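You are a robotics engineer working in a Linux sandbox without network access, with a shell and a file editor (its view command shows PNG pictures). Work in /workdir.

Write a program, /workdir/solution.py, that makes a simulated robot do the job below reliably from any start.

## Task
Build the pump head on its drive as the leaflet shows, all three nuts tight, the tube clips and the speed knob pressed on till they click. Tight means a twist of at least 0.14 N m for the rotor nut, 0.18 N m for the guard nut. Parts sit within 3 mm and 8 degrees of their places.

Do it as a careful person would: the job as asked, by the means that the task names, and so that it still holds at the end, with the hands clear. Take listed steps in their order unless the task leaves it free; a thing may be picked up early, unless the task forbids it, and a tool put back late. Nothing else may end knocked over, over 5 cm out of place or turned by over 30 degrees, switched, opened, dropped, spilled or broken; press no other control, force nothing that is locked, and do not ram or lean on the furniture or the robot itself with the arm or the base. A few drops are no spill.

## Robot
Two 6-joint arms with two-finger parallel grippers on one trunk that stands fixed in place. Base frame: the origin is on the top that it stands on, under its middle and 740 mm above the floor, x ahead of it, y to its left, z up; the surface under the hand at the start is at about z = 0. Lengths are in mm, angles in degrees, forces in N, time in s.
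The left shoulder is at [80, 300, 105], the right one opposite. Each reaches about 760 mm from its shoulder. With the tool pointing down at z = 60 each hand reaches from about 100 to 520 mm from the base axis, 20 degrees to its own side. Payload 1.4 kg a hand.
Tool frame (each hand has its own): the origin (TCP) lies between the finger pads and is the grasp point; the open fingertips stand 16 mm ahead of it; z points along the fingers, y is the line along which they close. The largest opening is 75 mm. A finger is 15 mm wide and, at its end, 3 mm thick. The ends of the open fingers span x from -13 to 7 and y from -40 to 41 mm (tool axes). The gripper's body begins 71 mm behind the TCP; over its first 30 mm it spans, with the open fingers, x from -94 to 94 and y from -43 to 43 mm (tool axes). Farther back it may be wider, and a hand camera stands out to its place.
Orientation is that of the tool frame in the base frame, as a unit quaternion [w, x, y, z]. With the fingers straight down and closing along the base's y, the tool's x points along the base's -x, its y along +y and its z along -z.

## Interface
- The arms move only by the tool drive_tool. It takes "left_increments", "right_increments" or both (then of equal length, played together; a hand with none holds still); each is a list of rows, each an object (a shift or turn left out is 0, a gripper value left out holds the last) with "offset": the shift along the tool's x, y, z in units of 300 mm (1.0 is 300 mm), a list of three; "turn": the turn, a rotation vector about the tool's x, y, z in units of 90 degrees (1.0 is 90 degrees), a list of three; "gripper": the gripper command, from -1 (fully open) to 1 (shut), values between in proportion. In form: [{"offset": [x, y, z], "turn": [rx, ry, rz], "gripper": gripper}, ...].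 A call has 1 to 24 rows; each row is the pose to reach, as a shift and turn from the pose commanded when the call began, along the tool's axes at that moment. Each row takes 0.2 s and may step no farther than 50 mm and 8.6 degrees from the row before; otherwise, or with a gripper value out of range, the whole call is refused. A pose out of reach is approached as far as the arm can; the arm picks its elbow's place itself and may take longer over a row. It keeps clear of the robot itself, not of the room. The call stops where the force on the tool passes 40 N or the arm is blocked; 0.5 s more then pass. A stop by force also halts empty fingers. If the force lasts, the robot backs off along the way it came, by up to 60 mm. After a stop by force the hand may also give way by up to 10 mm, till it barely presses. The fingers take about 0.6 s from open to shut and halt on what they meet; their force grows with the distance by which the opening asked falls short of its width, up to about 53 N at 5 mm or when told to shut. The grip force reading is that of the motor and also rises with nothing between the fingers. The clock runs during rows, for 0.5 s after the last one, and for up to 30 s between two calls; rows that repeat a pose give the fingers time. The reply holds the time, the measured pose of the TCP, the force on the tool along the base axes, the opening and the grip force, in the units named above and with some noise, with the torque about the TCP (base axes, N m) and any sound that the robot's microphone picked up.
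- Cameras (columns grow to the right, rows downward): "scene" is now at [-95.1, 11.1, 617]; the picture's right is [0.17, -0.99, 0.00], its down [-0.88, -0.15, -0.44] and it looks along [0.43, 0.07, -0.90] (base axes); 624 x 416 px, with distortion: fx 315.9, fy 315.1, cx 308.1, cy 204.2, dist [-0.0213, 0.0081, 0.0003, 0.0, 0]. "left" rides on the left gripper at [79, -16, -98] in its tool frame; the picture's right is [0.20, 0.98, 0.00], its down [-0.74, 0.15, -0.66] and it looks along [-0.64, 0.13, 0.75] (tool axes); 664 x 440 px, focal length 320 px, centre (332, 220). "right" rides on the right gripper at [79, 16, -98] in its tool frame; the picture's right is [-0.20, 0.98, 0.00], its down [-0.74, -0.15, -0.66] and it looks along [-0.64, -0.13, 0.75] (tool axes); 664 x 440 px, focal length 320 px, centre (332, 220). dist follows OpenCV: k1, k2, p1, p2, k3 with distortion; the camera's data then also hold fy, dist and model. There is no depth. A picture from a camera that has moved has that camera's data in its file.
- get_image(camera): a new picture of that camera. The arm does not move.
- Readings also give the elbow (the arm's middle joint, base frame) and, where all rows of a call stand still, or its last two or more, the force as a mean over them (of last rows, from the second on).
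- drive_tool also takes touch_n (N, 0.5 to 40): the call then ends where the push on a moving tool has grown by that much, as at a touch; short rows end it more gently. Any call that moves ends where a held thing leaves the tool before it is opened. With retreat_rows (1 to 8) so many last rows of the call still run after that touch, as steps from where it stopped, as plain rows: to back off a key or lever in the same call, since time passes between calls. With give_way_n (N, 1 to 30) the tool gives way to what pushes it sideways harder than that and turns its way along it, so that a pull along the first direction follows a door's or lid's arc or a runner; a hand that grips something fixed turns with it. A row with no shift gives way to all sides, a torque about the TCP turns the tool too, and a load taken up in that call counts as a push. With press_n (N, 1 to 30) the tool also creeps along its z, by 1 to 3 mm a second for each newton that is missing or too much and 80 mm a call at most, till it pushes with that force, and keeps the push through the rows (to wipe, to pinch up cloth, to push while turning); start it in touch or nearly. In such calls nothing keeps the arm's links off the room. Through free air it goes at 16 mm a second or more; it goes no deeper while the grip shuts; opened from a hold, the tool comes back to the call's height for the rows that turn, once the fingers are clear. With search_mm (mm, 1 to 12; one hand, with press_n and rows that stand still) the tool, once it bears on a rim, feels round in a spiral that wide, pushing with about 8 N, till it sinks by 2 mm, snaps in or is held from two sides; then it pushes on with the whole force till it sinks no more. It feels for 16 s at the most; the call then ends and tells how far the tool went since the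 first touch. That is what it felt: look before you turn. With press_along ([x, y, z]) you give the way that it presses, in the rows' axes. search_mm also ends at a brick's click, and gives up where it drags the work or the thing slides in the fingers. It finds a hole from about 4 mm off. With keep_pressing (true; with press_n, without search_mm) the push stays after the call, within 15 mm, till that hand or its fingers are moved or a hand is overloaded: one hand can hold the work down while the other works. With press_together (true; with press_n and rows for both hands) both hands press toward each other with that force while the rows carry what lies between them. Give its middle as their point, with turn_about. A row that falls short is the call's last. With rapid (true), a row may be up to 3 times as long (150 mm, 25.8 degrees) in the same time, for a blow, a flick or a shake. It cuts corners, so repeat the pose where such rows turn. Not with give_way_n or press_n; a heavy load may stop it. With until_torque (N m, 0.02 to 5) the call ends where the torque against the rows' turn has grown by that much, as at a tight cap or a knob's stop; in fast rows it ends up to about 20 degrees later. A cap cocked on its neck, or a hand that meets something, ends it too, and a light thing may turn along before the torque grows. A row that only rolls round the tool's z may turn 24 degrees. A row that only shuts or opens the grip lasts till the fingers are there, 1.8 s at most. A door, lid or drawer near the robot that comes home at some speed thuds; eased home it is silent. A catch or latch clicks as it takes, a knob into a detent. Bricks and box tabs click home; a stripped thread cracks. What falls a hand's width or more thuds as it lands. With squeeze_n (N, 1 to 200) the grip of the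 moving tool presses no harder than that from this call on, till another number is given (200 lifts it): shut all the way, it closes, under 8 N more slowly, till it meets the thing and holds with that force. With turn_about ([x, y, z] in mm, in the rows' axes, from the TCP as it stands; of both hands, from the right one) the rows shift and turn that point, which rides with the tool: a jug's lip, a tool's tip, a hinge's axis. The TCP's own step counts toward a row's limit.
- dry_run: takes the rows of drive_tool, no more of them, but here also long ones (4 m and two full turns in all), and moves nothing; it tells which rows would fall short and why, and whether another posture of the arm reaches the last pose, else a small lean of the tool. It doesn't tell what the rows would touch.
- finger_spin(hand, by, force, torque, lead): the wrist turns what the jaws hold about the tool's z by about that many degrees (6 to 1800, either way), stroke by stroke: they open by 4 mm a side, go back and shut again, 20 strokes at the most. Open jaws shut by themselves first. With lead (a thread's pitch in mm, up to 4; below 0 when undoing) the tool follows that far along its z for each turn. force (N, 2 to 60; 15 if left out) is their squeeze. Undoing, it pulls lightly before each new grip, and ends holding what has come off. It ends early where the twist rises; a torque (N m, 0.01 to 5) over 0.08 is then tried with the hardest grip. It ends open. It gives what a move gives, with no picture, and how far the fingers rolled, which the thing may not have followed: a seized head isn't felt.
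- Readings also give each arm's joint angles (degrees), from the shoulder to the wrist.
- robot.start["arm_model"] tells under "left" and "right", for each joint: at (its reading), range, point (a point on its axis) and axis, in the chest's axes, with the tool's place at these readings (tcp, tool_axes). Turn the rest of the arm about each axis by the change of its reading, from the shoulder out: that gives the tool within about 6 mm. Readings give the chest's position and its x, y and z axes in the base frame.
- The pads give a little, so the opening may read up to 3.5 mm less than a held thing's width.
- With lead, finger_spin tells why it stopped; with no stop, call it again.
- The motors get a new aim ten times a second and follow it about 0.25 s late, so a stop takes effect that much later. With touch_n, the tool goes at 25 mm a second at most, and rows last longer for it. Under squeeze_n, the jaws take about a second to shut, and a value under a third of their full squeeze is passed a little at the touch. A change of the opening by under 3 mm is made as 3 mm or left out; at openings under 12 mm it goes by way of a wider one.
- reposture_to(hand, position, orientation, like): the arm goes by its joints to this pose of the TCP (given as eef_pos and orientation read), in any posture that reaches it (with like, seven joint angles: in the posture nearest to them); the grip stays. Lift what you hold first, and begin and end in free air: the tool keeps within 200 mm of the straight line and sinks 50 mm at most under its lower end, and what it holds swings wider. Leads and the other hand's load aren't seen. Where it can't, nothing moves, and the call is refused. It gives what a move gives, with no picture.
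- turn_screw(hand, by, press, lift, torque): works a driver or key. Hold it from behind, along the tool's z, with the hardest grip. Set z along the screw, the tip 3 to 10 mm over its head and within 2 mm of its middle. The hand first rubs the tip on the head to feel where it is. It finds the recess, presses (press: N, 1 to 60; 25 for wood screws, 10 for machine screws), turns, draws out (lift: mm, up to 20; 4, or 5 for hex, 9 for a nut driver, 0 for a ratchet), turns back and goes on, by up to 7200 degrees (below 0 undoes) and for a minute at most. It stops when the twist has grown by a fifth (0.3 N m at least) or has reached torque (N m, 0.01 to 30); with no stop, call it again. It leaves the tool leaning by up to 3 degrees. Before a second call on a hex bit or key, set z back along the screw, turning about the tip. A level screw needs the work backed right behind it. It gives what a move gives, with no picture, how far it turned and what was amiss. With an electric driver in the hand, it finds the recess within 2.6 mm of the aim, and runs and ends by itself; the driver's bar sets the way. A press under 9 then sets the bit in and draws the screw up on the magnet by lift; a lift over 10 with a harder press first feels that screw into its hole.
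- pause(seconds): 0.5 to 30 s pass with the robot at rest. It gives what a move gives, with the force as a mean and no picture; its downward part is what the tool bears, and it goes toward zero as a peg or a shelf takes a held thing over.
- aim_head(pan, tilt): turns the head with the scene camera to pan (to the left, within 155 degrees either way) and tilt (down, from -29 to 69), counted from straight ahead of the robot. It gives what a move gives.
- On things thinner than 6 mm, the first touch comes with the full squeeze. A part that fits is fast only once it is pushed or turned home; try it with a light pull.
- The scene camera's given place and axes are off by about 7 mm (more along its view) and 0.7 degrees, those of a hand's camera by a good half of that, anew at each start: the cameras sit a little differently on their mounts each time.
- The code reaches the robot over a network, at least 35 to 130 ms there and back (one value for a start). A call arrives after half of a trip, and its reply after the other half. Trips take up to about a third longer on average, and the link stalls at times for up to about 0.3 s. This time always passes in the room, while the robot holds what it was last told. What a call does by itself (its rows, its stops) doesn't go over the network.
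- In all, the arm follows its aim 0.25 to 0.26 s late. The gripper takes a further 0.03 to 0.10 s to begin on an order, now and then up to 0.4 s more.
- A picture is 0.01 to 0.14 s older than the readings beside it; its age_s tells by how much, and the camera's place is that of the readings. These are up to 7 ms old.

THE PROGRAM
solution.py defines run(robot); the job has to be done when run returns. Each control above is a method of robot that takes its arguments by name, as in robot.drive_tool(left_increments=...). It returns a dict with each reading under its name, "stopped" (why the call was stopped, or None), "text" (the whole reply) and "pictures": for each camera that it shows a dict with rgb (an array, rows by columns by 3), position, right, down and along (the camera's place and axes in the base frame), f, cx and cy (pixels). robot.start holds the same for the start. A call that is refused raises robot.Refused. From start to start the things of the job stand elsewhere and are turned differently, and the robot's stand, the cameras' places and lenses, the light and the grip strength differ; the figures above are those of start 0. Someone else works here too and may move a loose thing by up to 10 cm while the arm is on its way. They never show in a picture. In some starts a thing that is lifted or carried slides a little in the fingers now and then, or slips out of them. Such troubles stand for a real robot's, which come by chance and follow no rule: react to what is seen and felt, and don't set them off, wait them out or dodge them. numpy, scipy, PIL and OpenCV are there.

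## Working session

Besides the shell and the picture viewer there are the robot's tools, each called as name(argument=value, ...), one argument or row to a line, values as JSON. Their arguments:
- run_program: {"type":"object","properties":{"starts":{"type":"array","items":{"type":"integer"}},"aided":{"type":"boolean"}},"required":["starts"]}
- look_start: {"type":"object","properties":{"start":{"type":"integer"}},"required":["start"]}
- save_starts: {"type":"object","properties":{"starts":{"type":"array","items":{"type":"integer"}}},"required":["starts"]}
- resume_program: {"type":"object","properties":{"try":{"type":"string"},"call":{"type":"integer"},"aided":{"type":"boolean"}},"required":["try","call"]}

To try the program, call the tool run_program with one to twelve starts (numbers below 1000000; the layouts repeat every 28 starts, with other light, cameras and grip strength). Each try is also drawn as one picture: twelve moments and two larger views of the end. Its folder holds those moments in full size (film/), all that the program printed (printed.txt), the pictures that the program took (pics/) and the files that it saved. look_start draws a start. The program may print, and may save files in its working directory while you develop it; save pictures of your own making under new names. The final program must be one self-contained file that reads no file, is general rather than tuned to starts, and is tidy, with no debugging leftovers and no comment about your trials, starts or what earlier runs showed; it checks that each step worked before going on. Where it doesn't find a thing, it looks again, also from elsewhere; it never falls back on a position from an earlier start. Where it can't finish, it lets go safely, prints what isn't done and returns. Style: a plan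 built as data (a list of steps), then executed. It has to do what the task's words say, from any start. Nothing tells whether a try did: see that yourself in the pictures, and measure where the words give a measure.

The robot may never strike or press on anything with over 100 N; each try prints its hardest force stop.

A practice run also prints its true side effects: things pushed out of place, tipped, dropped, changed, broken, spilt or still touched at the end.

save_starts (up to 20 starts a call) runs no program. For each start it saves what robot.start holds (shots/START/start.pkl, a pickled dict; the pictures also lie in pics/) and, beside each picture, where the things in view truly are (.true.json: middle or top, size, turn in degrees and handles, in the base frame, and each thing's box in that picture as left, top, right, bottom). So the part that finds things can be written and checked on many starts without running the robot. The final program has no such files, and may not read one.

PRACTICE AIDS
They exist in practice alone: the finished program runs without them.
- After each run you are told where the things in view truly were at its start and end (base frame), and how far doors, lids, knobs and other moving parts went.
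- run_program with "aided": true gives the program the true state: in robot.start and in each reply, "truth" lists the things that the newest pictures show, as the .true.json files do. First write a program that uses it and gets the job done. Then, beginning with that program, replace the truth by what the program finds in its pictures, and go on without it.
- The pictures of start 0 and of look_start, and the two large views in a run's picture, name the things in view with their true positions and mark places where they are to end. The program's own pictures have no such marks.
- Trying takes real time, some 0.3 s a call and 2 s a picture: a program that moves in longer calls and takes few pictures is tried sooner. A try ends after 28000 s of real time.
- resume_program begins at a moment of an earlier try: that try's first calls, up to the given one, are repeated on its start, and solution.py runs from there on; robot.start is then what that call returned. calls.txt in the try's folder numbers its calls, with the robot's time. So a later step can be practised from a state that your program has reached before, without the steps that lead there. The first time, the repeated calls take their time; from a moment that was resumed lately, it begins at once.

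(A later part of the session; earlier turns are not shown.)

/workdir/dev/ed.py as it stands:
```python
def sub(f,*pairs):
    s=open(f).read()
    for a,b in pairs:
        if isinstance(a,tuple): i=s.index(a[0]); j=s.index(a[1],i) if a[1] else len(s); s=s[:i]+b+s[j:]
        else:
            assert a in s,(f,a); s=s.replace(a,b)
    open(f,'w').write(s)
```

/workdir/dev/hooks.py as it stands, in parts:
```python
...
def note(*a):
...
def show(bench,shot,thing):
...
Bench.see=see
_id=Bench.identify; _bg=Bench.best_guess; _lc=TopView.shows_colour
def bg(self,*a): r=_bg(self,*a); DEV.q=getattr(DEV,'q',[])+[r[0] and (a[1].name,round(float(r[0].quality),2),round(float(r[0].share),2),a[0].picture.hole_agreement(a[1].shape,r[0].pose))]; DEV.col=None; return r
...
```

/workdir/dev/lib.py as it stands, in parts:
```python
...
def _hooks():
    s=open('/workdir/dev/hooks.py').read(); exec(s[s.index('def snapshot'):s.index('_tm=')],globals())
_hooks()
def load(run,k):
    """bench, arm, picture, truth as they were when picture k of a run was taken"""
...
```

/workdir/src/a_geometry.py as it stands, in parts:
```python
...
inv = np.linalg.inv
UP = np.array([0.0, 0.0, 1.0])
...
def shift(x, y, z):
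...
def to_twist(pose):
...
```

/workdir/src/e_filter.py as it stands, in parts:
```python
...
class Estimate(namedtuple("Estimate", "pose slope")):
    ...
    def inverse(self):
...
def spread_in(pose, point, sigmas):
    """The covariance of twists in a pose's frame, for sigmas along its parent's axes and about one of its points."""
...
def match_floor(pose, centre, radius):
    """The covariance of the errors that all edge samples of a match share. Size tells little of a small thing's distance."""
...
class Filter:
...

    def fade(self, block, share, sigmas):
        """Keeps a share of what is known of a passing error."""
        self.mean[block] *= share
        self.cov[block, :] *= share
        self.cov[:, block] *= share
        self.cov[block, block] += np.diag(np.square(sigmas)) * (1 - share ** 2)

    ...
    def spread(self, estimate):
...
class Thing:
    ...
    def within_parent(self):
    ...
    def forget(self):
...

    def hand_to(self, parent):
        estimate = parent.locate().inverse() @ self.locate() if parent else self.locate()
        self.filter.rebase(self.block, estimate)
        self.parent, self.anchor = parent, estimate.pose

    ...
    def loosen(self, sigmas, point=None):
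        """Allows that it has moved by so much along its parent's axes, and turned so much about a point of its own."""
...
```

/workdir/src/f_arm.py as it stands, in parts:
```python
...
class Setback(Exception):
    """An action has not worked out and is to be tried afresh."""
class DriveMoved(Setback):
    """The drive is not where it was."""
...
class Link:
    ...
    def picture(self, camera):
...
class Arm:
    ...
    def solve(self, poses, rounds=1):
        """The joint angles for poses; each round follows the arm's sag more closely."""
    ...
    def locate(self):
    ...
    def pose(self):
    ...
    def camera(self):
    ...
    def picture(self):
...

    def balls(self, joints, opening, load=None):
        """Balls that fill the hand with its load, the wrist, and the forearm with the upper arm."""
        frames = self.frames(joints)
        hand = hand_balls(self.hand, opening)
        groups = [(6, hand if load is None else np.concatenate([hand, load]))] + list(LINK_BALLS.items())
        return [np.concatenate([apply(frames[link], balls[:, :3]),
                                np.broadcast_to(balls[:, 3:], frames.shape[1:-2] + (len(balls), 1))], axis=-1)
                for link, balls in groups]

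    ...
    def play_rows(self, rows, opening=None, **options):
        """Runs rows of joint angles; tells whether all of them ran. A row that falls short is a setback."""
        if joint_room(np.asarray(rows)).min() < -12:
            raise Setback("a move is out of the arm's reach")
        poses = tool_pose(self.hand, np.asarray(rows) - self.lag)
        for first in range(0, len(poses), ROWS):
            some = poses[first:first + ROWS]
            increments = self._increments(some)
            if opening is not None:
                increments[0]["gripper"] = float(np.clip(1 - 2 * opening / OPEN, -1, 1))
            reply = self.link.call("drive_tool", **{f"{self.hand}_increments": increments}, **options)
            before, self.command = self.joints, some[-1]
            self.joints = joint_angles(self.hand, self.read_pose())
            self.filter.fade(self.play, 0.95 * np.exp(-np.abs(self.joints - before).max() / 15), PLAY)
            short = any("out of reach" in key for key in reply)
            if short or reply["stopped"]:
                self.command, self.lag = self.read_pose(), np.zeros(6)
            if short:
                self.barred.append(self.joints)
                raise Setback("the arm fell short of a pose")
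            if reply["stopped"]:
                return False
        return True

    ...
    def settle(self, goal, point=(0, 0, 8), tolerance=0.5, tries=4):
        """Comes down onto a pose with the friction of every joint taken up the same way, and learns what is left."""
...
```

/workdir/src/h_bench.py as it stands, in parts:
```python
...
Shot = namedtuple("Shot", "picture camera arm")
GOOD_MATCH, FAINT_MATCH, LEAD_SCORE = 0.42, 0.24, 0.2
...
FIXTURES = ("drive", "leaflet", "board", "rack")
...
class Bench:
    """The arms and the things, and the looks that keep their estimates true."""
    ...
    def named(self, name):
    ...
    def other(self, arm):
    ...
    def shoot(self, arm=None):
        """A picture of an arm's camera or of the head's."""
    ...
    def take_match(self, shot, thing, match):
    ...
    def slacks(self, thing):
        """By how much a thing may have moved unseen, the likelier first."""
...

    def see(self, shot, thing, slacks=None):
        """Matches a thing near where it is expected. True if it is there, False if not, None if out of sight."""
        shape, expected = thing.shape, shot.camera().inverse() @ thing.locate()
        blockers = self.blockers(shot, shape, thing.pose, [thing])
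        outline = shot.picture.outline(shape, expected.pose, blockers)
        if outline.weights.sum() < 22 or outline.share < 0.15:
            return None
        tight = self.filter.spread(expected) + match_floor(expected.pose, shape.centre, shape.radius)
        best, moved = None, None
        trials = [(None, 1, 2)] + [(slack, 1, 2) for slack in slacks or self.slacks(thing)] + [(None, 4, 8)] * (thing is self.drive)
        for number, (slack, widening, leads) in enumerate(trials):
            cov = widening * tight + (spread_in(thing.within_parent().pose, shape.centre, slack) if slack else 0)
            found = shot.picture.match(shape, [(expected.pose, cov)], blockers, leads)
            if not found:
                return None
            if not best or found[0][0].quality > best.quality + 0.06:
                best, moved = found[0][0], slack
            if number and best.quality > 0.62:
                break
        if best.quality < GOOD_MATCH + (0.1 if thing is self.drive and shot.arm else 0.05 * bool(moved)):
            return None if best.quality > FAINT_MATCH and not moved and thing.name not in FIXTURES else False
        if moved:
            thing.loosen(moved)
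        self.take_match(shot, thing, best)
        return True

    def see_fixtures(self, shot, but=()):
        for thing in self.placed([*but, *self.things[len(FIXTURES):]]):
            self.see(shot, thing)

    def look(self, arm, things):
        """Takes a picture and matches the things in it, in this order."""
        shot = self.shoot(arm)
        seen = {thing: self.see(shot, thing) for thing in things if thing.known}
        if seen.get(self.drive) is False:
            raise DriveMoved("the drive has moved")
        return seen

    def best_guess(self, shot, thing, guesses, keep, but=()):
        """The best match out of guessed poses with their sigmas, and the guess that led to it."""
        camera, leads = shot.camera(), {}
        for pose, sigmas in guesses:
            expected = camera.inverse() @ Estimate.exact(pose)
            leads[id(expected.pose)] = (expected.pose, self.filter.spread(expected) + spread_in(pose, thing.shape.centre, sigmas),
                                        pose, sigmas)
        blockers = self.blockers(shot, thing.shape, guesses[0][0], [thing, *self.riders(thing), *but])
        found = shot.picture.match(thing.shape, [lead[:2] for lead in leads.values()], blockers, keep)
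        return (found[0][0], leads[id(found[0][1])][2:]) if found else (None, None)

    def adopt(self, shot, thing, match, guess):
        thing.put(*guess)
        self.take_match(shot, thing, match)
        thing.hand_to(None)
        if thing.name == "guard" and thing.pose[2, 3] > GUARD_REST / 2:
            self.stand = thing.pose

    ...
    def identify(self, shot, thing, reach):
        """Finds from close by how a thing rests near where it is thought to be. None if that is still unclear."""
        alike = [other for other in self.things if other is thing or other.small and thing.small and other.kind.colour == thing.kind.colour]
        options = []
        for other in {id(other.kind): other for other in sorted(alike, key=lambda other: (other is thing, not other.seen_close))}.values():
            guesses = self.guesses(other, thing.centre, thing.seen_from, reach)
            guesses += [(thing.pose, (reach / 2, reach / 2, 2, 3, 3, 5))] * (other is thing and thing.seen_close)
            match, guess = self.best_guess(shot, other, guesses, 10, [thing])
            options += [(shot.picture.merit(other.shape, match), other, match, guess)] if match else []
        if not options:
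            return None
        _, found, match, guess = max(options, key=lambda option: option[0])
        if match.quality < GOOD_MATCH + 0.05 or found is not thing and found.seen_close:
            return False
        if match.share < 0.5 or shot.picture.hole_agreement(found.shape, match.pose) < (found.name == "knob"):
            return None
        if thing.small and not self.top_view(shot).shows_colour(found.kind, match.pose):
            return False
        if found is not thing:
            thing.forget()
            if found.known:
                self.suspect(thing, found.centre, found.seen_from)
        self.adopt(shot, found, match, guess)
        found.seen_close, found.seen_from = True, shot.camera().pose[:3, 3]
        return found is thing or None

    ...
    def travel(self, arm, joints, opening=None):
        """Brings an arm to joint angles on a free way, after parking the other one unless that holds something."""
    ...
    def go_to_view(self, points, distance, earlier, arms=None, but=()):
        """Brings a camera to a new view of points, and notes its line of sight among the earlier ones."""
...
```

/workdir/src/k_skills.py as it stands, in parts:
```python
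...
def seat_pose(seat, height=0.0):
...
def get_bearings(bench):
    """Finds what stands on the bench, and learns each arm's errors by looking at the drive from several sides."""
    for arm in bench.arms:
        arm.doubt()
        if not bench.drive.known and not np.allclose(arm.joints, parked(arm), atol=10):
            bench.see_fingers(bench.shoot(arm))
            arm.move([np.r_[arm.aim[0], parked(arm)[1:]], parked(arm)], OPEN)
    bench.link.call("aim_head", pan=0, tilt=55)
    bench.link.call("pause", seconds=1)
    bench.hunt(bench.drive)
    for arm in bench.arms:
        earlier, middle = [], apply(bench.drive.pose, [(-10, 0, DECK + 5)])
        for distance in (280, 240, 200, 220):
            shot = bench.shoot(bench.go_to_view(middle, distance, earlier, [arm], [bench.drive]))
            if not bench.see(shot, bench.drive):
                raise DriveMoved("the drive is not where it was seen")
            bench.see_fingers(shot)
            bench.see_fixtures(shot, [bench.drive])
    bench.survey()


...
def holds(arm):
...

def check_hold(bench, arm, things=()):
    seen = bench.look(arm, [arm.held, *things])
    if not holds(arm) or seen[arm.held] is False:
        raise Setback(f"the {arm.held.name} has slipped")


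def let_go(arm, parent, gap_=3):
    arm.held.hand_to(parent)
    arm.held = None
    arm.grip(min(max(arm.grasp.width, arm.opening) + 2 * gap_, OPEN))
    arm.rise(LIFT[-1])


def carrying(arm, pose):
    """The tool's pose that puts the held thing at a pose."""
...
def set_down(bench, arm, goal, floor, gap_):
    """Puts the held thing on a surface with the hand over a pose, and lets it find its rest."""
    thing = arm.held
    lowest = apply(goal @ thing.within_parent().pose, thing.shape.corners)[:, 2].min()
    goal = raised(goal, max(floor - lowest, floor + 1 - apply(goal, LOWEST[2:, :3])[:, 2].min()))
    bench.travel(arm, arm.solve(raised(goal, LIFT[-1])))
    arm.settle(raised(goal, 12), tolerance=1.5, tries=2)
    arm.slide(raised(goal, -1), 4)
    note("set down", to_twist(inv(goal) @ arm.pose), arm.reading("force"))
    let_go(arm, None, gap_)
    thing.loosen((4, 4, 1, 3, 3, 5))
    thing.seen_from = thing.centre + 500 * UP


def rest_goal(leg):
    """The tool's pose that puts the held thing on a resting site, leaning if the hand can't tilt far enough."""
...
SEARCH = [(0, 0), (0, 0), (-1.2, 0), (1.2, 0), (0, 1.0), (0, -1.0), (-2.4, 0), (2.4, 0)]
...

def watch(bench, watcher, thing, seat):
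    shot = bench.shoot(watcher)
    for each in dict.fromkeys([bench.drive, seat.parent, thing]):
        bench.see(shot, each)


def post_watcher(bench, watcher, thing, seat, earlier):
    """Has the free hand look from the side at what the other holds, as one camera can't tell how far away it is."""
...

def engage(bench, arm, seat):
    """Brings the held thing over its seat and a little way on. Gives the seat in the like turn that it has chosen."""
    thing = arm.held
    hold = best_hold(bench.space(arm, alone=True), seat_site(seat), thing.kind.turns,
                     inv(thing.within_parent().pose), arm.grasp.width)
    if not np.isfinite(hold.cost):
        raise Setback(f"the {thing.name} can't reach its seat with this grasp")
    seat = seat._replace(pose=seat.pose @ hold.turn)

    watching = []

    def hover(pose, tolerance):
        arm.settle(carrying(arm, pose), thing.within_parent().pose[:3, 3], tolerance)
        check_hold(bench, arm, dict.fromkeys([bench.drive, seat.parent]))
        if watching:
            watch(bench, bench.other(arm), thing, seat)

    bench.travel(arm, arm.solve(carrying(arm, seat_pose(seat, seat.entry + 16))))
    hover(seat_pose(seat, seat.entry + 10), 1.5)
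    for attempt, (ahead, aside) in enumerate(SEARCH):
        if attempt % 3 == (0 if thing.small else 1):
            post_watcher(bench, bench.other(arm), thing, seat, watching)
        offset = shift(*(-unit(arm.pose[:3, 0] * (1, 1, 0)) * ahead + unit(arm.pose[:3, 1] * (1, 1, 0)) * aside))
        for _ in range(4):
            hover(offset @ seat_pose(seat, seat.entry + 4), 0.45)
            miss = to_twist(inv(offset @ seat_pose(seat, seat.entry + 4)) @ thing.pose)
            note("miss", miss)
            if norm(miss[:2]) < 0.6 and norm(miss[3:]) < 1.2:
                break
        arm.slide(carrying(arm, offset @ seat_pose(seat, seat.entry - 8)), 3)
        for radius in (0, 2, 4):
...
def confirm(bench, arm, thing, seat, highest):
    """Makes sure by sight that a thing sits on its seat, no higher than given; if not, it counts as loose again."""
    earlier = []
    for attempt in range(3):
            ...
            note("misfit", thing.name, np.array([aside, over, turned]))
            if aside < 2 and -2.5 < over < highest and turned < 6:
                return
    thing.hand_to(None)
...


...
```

View /workdir/dev/v.png

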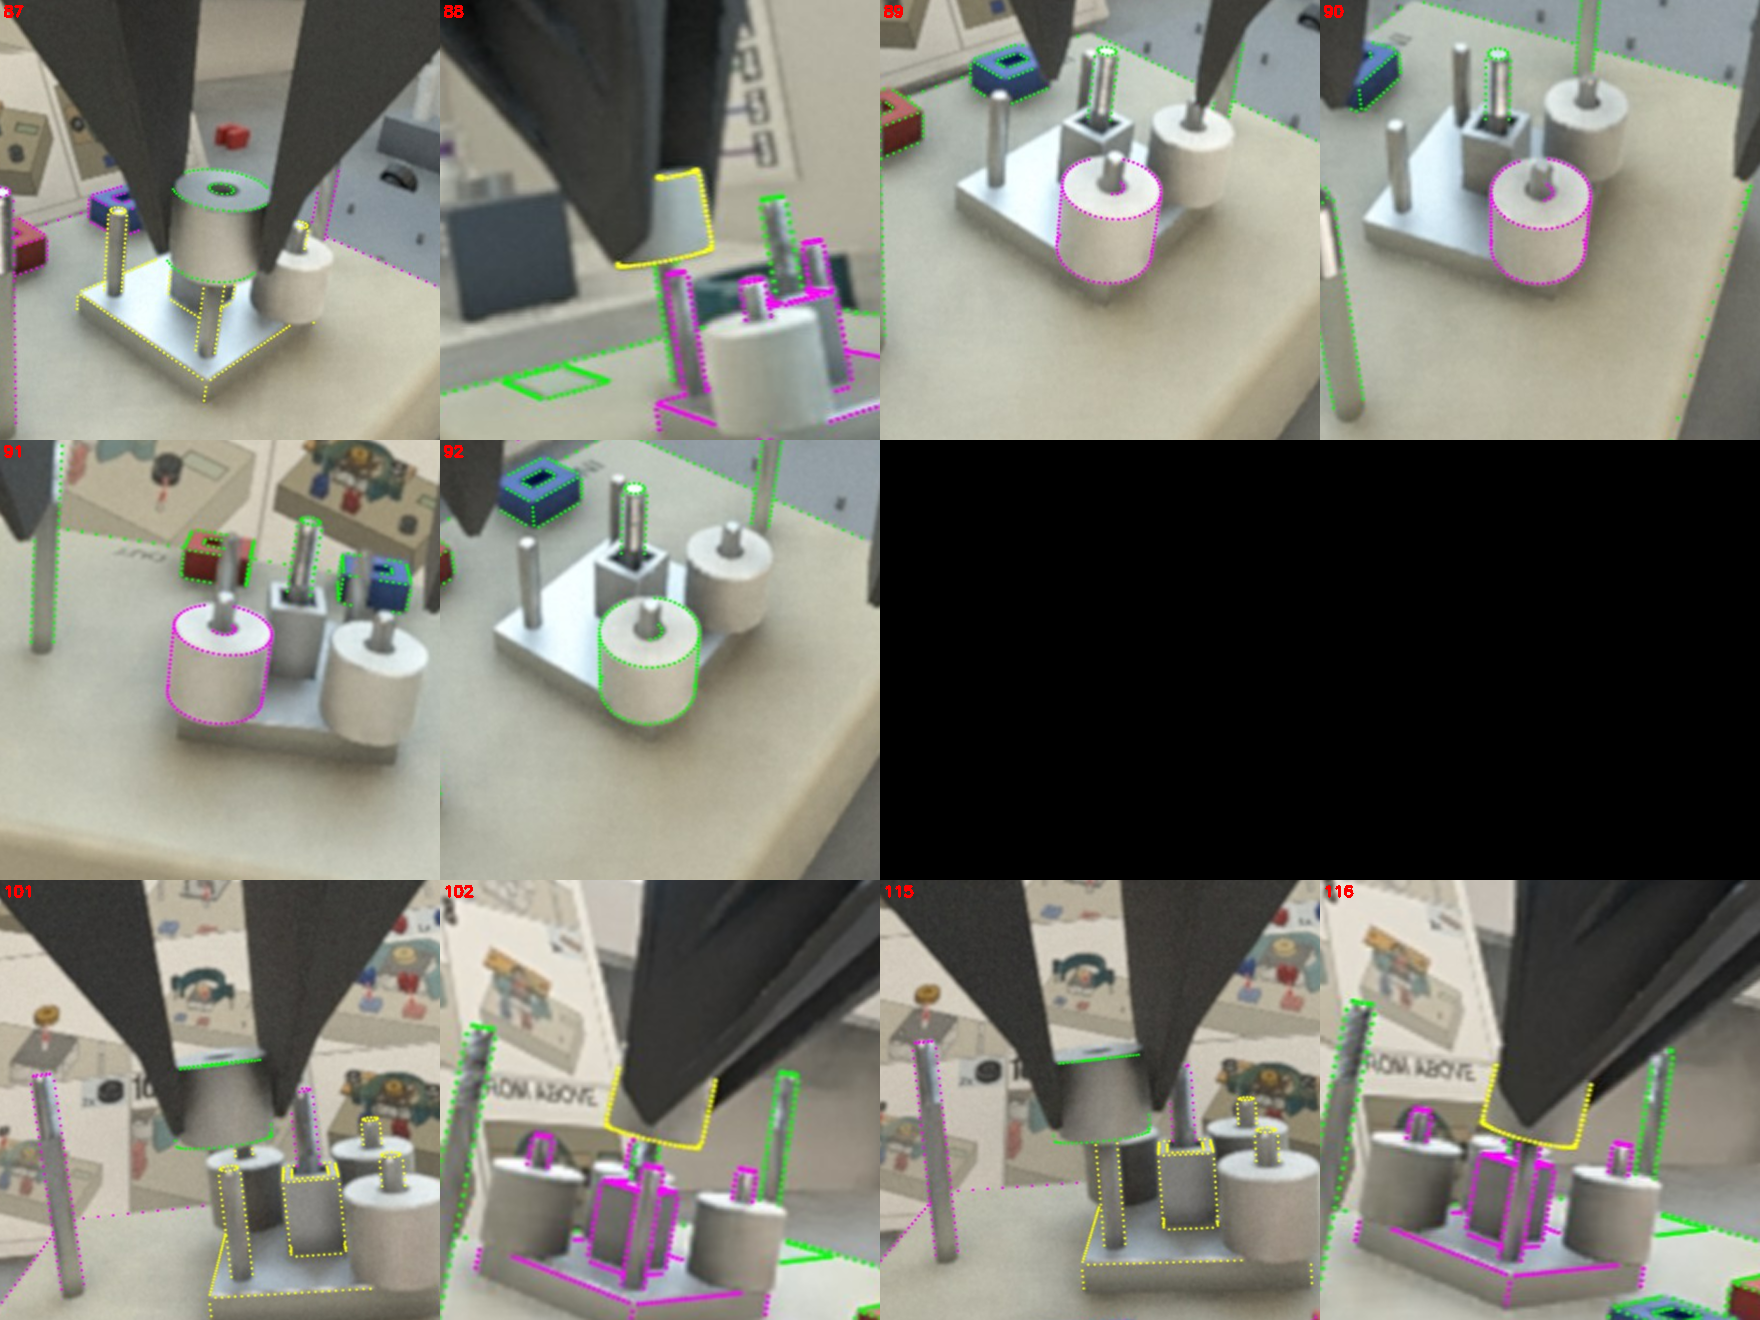

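```bash
cd /workdir/dev && cat > e1.py <<'E'
from ed import sub
sub('/workdir/src/h_bench.py',
(("    def see(self, shot, thing","    def see_fixtures"),'''    def nearest_match(self, shot, thing, slack=None, widening=1):
        """The best match near where a thing is expected, or None if too little of it is in sight."""
        shape, expected = thing.shape, shot.camera().inverse() @ thing.locate()
        blockers = self.blockers(shot, shape, thing.pose, [thing])
        outline = shot.picture.outline(shape, expected.pose, blockers)
        if outline.weights.sum() < 22 or outline.share < 0.15:
            return None
        cov = widening * (self.filter.spread(expected) + match_floor(expected.pose, shape.centre, shape.radius))
        if slack:
            cov = cov + spread_in(thing.within_parent().pose, shape.centre, slack)
        found = shot.picture.match(shape, [(expected.pose, cov)], blockers, 2 * widening)
        return found[0][0] if found else None

    def see(self, shot, thing, slacks=None):
        """Matches a thing near where it is expected. True if it is there, False if not, None if out of sight."""
        best, moved = self.nearest_match(shot, thing), None
        if not best:
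            return None
        for slack, widening in [(slack, 1) for slack in slacks or self.slacks(thing)] + [(None, 4)] * (thing is self.drive):
            match = self.nearest_match(shot, thing, slack, widening)
            if match and match.quality > best.quality + 0.06:
                best, moved = match, slack
            if best.quality > 0.62:
                break
        if best.quality < GOOD_MATCH + (0.1 if thing is self.drive and shot.arm else 0.05 * bool(moved)):
            return None if best.quality > FAINT_MATCH and not moved and thing.name not in FIXTURES else False
        if moved:
            thing.loosen(moved)
        self.take_match(shot, thing, best)
        return True

    def see_twice(self, shots, thing):
        """Matches a held thing in both hands' pictures, so that a slip counts only if the two agree on it."""
        before, outcomes = self.filter.copy(), []
        for slack, order in [(None, shots), *itertools.product(self.slacks(thing), (shots, shots[::-1]))]:
            self.filter.restore(before)
            if slack:
                thing.loosen(slack)
            qualities = []
            for shot in order:
                match = self.nearest_match(shot, thing)
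                qualities.append(match.quality if match else FAINT_MATCH)
                if qualities[-1] > GOOD_MATCH:
                    self.take_match(shot, thing, match)
            outcomes.append((np.mean(qualities) - 0.04 * bool(slack), self.filter.copy()))
        note("   twice", thing.name, np.array([outcome[0] for outcome in outcomes]))
        quality, state = max(outcomes, key=lambda outcome: outcome[0])
        self.filter.restore(state)
        return quality > FAINT_MATCH

'''),
(("    def look(self, arm, things)","    def best_guess"),'''    def see_all(self, shot, things):
        """Matches the things in a picture, in this order."""
        seen = {thing: self.see(shot, thing) for thing in dict.fromkeys(things) if thing.known}
        if seen.get(self.drive) is False:
            raise DriveMoved("the drive has moved")
        return seen

    def look(self, arm, things):
        return self.see_all(self.shoot(arm), things)

'''))
sub('/workdir/src/e_filter.py',
("    def fade(self",'''    def copy(self):
        return self.mean.copy(), self.cov.copy()

    def restore(self, state):
        self.mean, self.cov = (part.copy() for part in state)

    def fade(self'''),
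("    def hand_to(self",'''    def set_loose(self):
        """Takes it to rest where it last was, or somewhere below."""
        self.hand_to(None)
        self.seen_from = self.centre + 500 * UP

    def hand_to(self'''))
sub('/workdir/src/f_arm.py',
("""            if reply["stopped"]:
                return False
""","""            if self.held and "left the tool" in str(reply["stopped"]):
                raise Setback(f"the {self.lose().name} has slipped out of the fingers")
            if reply["stopped"]:
                return False
"""),
("    def balls(self",'''    def lose(self):
        thing, self.held = self.held, None
        thing.set_loose()
        return thing

    def balls(self'''))
sub('/workdir/src/k_skills.py',
(("def check_hold(","def let_go"),'''def check_hold(bench, arm, things=(), watcher=None):
    """Looks how the held thing sits in the fingers, and at other things; a watching hand's camera helps."""
    if watcher:
        shots = [bench.shoot(arm), bench.shoot(watcher)]
        bench.see_all(shots[0], things)
        for thing in dict.fromkeys(things):
            bench.see(shots[1], thing)
        seen = bench.see_twice(shots, arm.held)
    else:
        seen = bench.look(arm, [arm.held, *things])[arm.held]
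    if not holds(arm) or seen is not None and not seen:
        raise Setback(f"the {arm.held.name} has slipped")


'''),
("    thing.seen_from = thing.centre + 500 * UP\n\n\ndef rest_goal","    thing.set_loose()\n\n\ndef rest_goal"),
("    thing.hand_to(None)\n    thing.seen_from = thing.centre + 500 * UP\n    raise","    thing.set_loose()\n    raise"),
("""                thing.forget()
                arm.held = None
""","""                arm.lose()
"""),
(("def watch(bench","def engage"),'''def post_watcher(bench, watcher, thing, earlier):
    """Has the free hand look from the side at what the other holds, as one camera can't tell how far away it is."""
    try:
        bench.go_to_view(thing.outposts, 260, earlier, [watcher], [thing])
    except Setback:
        return None
    return watcher


'''),
(("\n    watching = []","        offset = shift("),'''    watcher, earlier, beneath = None, [], [bench.drive, seat.parent]

    def hover(pose, tolerance):
        arm.settle(carrying(arm, pose), thing.within_parent().pose[:3, 3], tolerance)
        check_hold(bench, arm, beneath, watcher)

    bench.travel(arm, arm.solve(carrying(arm, seat_pose(seat, seat.entry + 16))))
    for attempt, (ahead, aside) in enumerate(SEARCH):
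        if attempt % 3 == (0 if thing.small else 1):
            watcher = post_watcher(bench, bench.other(arm), thing, earlier) or watcher
        if attempt % 3 == 0:
            hover(seat_pose(seat, seat.entry + 10), 1.5)
'''),
("        bench.see(shot, bench.drive)\n        if bench.see(shot, thing, [SLACK","        for beneath in dict.fromkeys([bench.drive, seat.parent]):\n            bench.see(shot, beneath)\n        if bench.see(shot, thing, [SLACK"),
("if aside < 2 and","if aside < 2.3 and"))
sub('hooks.py',("_id=Bench.identify;",'''_st=Bench.see_twice
def st(self,shots,thing):
    a=thing.within_parent().pose@shift(*thing.shape.centre); r=_st(self,shots,thing); show(self,shots[1],thing); note('   moved',to_twist(inv(a)@thing.within_parent().pose@shift(*thing.shape.centre)).round(1)); return r
Bench.see_twice=st
_id=Bench.identify;'''))
E
python e1.py; cat > t.py <<'E'
from lib import *
import lib; lib.note=print
for run,name,ks in (('015_start148','roller 4',(101,103,115)),('015_start140','roller 2',(32,37,39,44)),('015_start153','roller 2',(87,))):
  for k in ks:
    _,a0,p0,_=load(run,k); b,arm,p,T=load(run,k+1); t=b.named(name); h=b.other(arm); shots=[Shot(p0,h.camera,h),Shot(p,arm.camera,arm)]
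    for th in (b.drive,t.parent and b.named('rotor')): b.see(shots[1],th)
    a=t.within_parent().pose@shift(*t.shape.centre); t0=time.time(); r=b.see_twice(shots,t); print(k,r,to_twist(inv(a)@t.within_parent().pose@shift(*t.shape.centre)).round(1),'vs grasp',to_twist(inv(shift(*t.shape.centre))@h.grasp.pose@t.within_parent().pose@shift(*t.shape.centre)).round(1),round(time.time()-t0,2))
E
python t.py
```

```text
   twice roller 4 [0.43 0.4  0.55 0.42 0.55]
101 True [-0.7 -1.5  1.4 -2.9 -8.5  0.2] vs grasp [ 0.3 -0.8  2.6 -0.9  0.4  0.3] 0.29
   twice roller 4 [0.48 0.44 0.57 0.45 0.54]
103 True [ 0.1 -0.1  0.2  0.3 -0.   0. ] vs grasp [-0.2  0.7  1.2  2.8  9.2  0. ] 0.28
   twice roller 4 [0.54 0.5  0.52 0.5  0.5 ]
115 True [-0.5  0.  -0.1 -0.3  0.1 -0. ] vs grasp [-0.4  0.8  1.1  2.2 10.1 -0.1] 0.31
   twice roller 2 [0.58 0.52 0.43 0.52 0.51]
32 True [-0.8  0.1  0.6 -0.1 -0.1 -0. ] vs grasp [-0.6 -0.1  3.2 -0.1 -0.7  0. ] 0.3
   twice roller 2 [0.51 0.47 0.46 0.48 0.5 ]
37 True [-0.3  0.   0.2  0.1 -0.   0. ] vs grasp [-0.6 -0.1  2.1  0.2 -0.4  0. ] 0.29
   twice roller 2 [0.5  0.48 0.48 0.46 0.41]
39 True [ 0.6 -0.1 -0.4  0.1  0.   0. ] vs grasp [-3.3  0.6  4.2 -0.2  2.7  0.2] 0.29
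   twice roller 2 [0.54 0.49 0.39 0.49 0.37]
44 True [-0.4  0.   0.3 -0.  -0.  -0. ] vs grasp [ 0.8 -0.1  2.6 -0.1 -0.4  0. ] 0.28
   twice roller 2 [0.55 0.5  0.53 0.5  0.54]
87 True [ 0.   0.  -0.1  0.1  0.2 -0. ] vs grasp [0.8 0.7 2.4 2.2 6.4 0.1] 0.29
```

```bash
cd /workdir && cat dev/x6.py && cat build.sh && wc -l src/*
```

```text
SPECIAL=()
LIMIT=1300
#!/bin/bash
# build.sh [tail.py]: with a tail, a development build
cd /workdir; cat src/*.py > solution.py
if [ -n "$1" ]; then cat dev/hooks.py dev/base.py $1 >> solution.py; fi
python -c "import ast;ast.parse(open('solution.py').read())" && wc -l solution.py
   184 src/a_geometry.py
   135 src/b_shape.py
   241 src/c_models.py
   172 src/d_vision.py
   169 src/da_survey.py
   170 src/e_filter.py
   246 src/f_arm.py
   121 src/g_space.py
   414 src/h_bench.py
   152 src/j_carry.py
   504 src/k_skills.py
    70 src/m_plan.py
  2578 total
```

```bash
cd /workdir && cat dev/hooks.py dev/base.py src/m_plan.py
```

```text
# development hooks, exec'd after the program's source
import pickle,time,os,sys,traceback
sys.path.insert(0,'/workdir/dev')
from mont import mont
np.set_printoptions(precision=2,suppress=True,linewidth=200)
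DEV=type('D',(),dict(n=0,t=0,pic=0,truth=[],items=[],log=[],cur=None,bench=None,calls=0))
def note(*a):
    with open('notes.txt','a') as f: print(f'[{DEV.calls} t{DEV.t:.0f} p{DEV.pic}]',*a,file=f)
_call=Link.call
def call(self,name,**k):
    r=_call(self,name,**k); DEV.calls+=1
    if 'time' in r: DEV.t=r['time']
    if DEV.t>LIMIT: raise RuntimeError('dev time limit')
    if r.get('truth'): DEV.truth=r['truth']
    DEV.log.append((name,k,{a:b for a,b in r.items() if a!='pictures'}))
    odd={a:b for a,b in r.items() if not any(a.endswith(e) for e in ('eef_pos','orientation','force','torque','opening','angles','elbow','z of','text','time','pictures','truth','tilt','chest position','chest axes','so far')) and b}
    if odd and name!='dry_run': note('REPLY',name,odd)
    return r
Link.call=call
def flush():
    p=DEV.cur
    if p is None: return
    im=cv2.resize((255*(p.rgb[:,:,::-1]/255)**.8).astype('u1'),None,fx=2,fy=2,interpolation=cv2.INTER_CUBIC)
    for uv,c in zip(DEV.items,itertools.cycle([(0,255,0),(255,0,255),(0,255,255),(255,255,0)])):
        for q in uv*2+.5: cv2.circle(im,tuple((q*16).astype(int)),11,c,-1,cv2.LINE_AA,4)
    cv2.imwrite(f'o{DEV.pic:03d}.jpg',im if p.size[0]==624 else im[::-1,::-1],[1,88]); DEV.items=[]; DEV.cur=None
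_pic=Link.picture
def picture(self,camera):
    flush(); p=_pic(self,camera); DEV.pic+=1; DEV.cur=p
    if DEV.bench is not None: pickle.dump((camera,p.rgb.astype('u1'),p.given_pose,p.focal,p.middle,p.distortion,snapshot(DEV.bench),DEV.truth),open(f'k{DEV.pic:03d}.pkl','wb')) if os.environ.get('KEEP','1')=='1' else 0
    return p
Link.picture=picture
def snapshot(b):
    f=b.filter; u=f.used; ref=lambda p: None if p is None else (p.hand if isinstance(p,Arm) else b.things.index(p))
    return dict(mean=f.mean[:u].copy(),cov=f.cov[:u,:u].astype('f8'),readings={k:v for k,v in b.link.readings.items() if k not in('pictures','truth')},stand=b.stand,
      arms=[{**{k:getattr(a,k) for k in('given_mount','command','lag','joints','barred','taken_at')},'held':ref(a.held),'grasp':a.grasp and tuple(a.grasp)} for a in b.arms],
      things=[(ref(t.parent),{k:v for k,v in vars(t).items() if k not in('filter','name','kind','shape','parent','block','shunned','chances')}) for t in b.things])
def restore(b,s):
    u=len(s['mean']); b.filter.mean[:u]=s['mean']; b.filter.cov[:u,:u]=s['cov']; b.stand=s['stand']
    de=lambda p: None if p is None else ([a for a in b.arms if a.hand==p][0] if isinstance(p,str) else b.things[p])
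    for t,(p,d) in zip(b.things,s['things']): vars(t).update(d); t.parent=de(p)
    for a,d in zip(b.arms,s['arms']): vars(a).update(d); a.held=de(d['held']); a.grasp=d['grasp'] and Grasp(*d['grasp'])
    b.link.readings={**b.link.readings,**s['readings']}
_tm=Filter.take_match
def take_match(self,relation,match,floor):
    c=getattr(DEV,'centre',np.zeros(3)); DEV.last=(match,to_twist(shift(*-c)@inv(relation().pose)@match.pose@shift(*c))); _tm(self,relation,match,floor)
Filter.take_match=take_match
def show(bench,shot,thing):
    if thing.known: DEV.items.append(shot.picture.outline(thing.shape,inv(shot.camera().pose)@thing.pose,bench.blockers(shot,thing.shape,thing.pose,[thing])).pixels)
_see=Bench.see
def see(self,shot,thing,*a,**k):
    DEV.last=None; DEV.centre=thing.shape.centre; r=_see(self,shot,thing,*a,**k)
    if r is not None: show(self,shot,thing); note('   see',shot.arm.hand[0] if shot.arm else 'h',thing.name,r,*((round(DEV.last[0].quality,2),round(DEV.last[0].share,2),DEV.last[1].round(1)) if DEV.last else ()))
    return r
Bench.see=see
_st=Bench.see_twice
def st(self,shots,thing):
    a=thing.within_parent().pose@shift(*thing.shape.centre); r=_st(self,shots,thing); show(self,shots[1],thing); note('   moved',to_twist(inv(a)@thing.within_parent().pose@shift(*thing.shape.centre)).round(1)); return r
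Bench.see_twice=st
_id=Bench.identify; _bg=Bench.best_guess; _lc=TopView.shows_colour
def bg(self,*a): r=_bg(self,*a); DEV.q=getattr(DEV,'q',[])+[r[0] and (a[1].name,round(float(r[0].quality),2),round(float(r[0].share),2),a[0].picture.hole_agreement(a[1].shape,r[0].pose))]; DEV.col=None; return r
def lc(self,*a): DEV.col=_lc(self,*a); return DEV.col
Bench.best_guess=bg; TopView.shows_colour=lc
def identify(self,shot,thing,*a,**k):
    DEV.q=[]; r=_id(self,shot,thing,*a,**k); show(self,shot,thing); note('   identify',thing.name,r,DEV.q,DEV.col,*((thing.centre.round(1),'tilt',angle_between(thing.pose[:3,2],UP).round()) if thing.known else ())); return r
Bench.identify=identify
_se=Bench.search
def search(self,shot):
    m=[t for t in self.things if not t.known]; r=_se(self,shot)
    for t in m: show(self,shot,t)
    note('   search',' '.join(f'{t.name}:'+(f'{t.centre[0]:.0f},{t.centre[1]:.0f}' if t.known else 'MISSING') for t in m)); return r
Bench.search=search
_init=Bench.__init__
def init(self,*a): _init(self,*a); DEV.bench=self
Bench.__init__=init
def checkpoint(name): pickle.dump((DEV.calls,DEV.pic,snapshot(DEV.bench)),open(f'cp_{name}.pkl','wb')); note('CHECKPOINT',name,DEV.calls,'cpu',round(time.process_time()))
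def finish(): flush(); pickle.dump(DEV.log,open('log.pkl','wb')); note('END cpu',round(time.process_time()))
NAMES={'pump drive':'drive','pump rotor':'rotor','rotor plate':'plate','roller':'roller','rotor nut':'brass nut','guard nut':'black nut','tube track':'track','rotor guard':'guard','speed knob':'knob','blue tube clip':'blue clip','red tube clip':'red clip','peg board':'board'}
START=int(os.getcwd().split('start')[-1]) if 'start' in os.getcwd() else -1
def judge(b,T,things=None):
    out=[]
    for t in things or b.things:
        tr=[x for x in T if NAMES.get(x['name']) and KINDS[NAMES[x['name']]] is t.kind]
        if not t.known: out.append(t.name.replace(' ','')+':-')
        elif tr:
            e=min(norm(t.centre[:2]-x['centre'][:2]) for x in tr); y=wrap(heading(t.pose[:3,0])-tr[0]['yaw'],t.kind.rests[0].period or 1) if t.shape.radius>25 else 0
            if e>18 or abs(y)>12: out.append(f"{t.name.replace(' ','').upper()}:{t.centre[0]:.0f},{t.centre[1]:.0f}y{y:.0f}")
        elif t.name in FIXTURES: out.append(f'{t.name}({t.pose[0,3]:.0f},{t.pose[1,3]:.0f},{heading(t.pose[:3,0]):.0f})')
    return ' '.join(out)
def tname(n): return [(t['centre'],t['yaw'],t['tilt']) for t in DEV.truth if t['name']==n]
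def begin(bench):
    get_bearings(bench); note('JUDGE',judge(bench,DEV.truth)); checkpoint('cal')
def state(tag,arm,home):
    note(tag,to_twist(inv(home)@(arm.held.pose if arm.held else arm.pose)),'F',arm.reading('force'),'M',arm.reading('wrist_torque'),'dq',arm.aim-arm.joints,'o',arm.opening)
real_run=run
def run(robot):
    try:
        if START in SPECIAL: bench=Bench(robot,PARTS); main(bench,bench.named,bench.drive)
        else: real_run(robot)
    except Exception: note(traceback.format_exc()); print(traceback.format_exc()[-200:])
    finally:
        import resource; note('RSS',resource.getrusage(0).ru_maxrss//1024); checkpoint('end'); finish()


# ---------------------------------------------------------------- the plan

Step = namedtuple("Step", "part kind parent pose entry rest finish")
PLAN = [
    Step("rotor", "rotor", "drive", shift(*SHAFT, DECK), 47, 0, None),
    *[Step(f"roller {number}", "roller", "rotor", shift(i * PIN_SPAN, j * PIN_SPAN, ROLLER_SEAT), 26, 0, None)
      for number, (i, j) in enumerate(QUARTERS, 1)],
    Step("plate", "plate", "rotor", shift(0, 0, 27), 20, 0, None),
    Step("rotor nut", "brass nut", "drive", shift(*SHAFT, 90), 12, 6, screw_down),
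    Step("track", "track", "drive", shift(*SHAFT, DECK), 58, 0, None),
    Step("blue clip", "blue clip", "drive", shift(SHAFT[0] - SOCKET_SPAN, SOCKET_Y, 56.3), 9, 2, press_home),
    Step("red clip", "red clip", "drive", shift(SHAFT[0] + SOCKET_SPAN, SOCKET_Y, 56.3), 9, 2, press_home),
    Step("guard", "guard", "drive", shift(*SHAFT, 92), 21, 0, None),
    Step("guard nut 1", "black nut", "drive", shift(SHAFT[0] - POST_SPAN, SHAFT[1], 100), 13, 6, screw_down),
    Step("guard nut 2", "black nut", "drive", shift(SHAFT[0] + POST_SPAN, SHAFT[1], 100), 13, 6, screw_down),
    Step("knob", "knob", "drive", shift(*STUB, DECK), 13, 2, press_home),
]
PARTS = [(step.part, step.kind) for step in PLAN]
ATTEMPTS = 7


def do_step(bench, step):
    thing, seat = bench.named(step.part), Seat(bench.named(step.parent), step.pose, step.entry)
    if thing.parent is not seat.parent:
        bench.link.sounds.clear()
        lay_on(bench, thing, seat, step.rest)
    if step.finish:
        step.finish(bench, thing, seat)


def persist(bench, step):
    """Does a step. After a setback it frees the hands and, if need be, gets its bearings afresh."""
    lost = not bench.drive.known
    for attempt in range(ATTEMPTS):
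        try:
            if attempt:
                free_hands(bench)
            if lost:
                get_bearings(bench)
                lost = False
            do_step(bench, step)
            return True
        except (Setback, ValueError) as setback:
            print(f"{step.part}: {setback}")
            note("SETBACK", setback)
            lost = lost or isinstance(setback, DriveMoved) or attempt == 2
    return False


def withdraw(bench):
    """Lets go of everything and parks the arms."""
    for _ in range(3):
        try:
            free_hands(bench)
            for arm in bench.arms:
                bench.travel(arm, parked(arm), OPEN)
            return
        except (Setback, ValueError) as setback:
            print(f"withdrawing: {setback}")


def run(robot):
    bench, left = Bench(robot, PARTS), list(PLAN)
    while left and persist(bench, left[0]):
        print(f"{left.pop(0).part}: done")
        checkpoint(str(len(left)))
    withdraw(bench)
    print("Not done: " + ", ".join(step.part for step in left) if left else "The pump head is built.")
```

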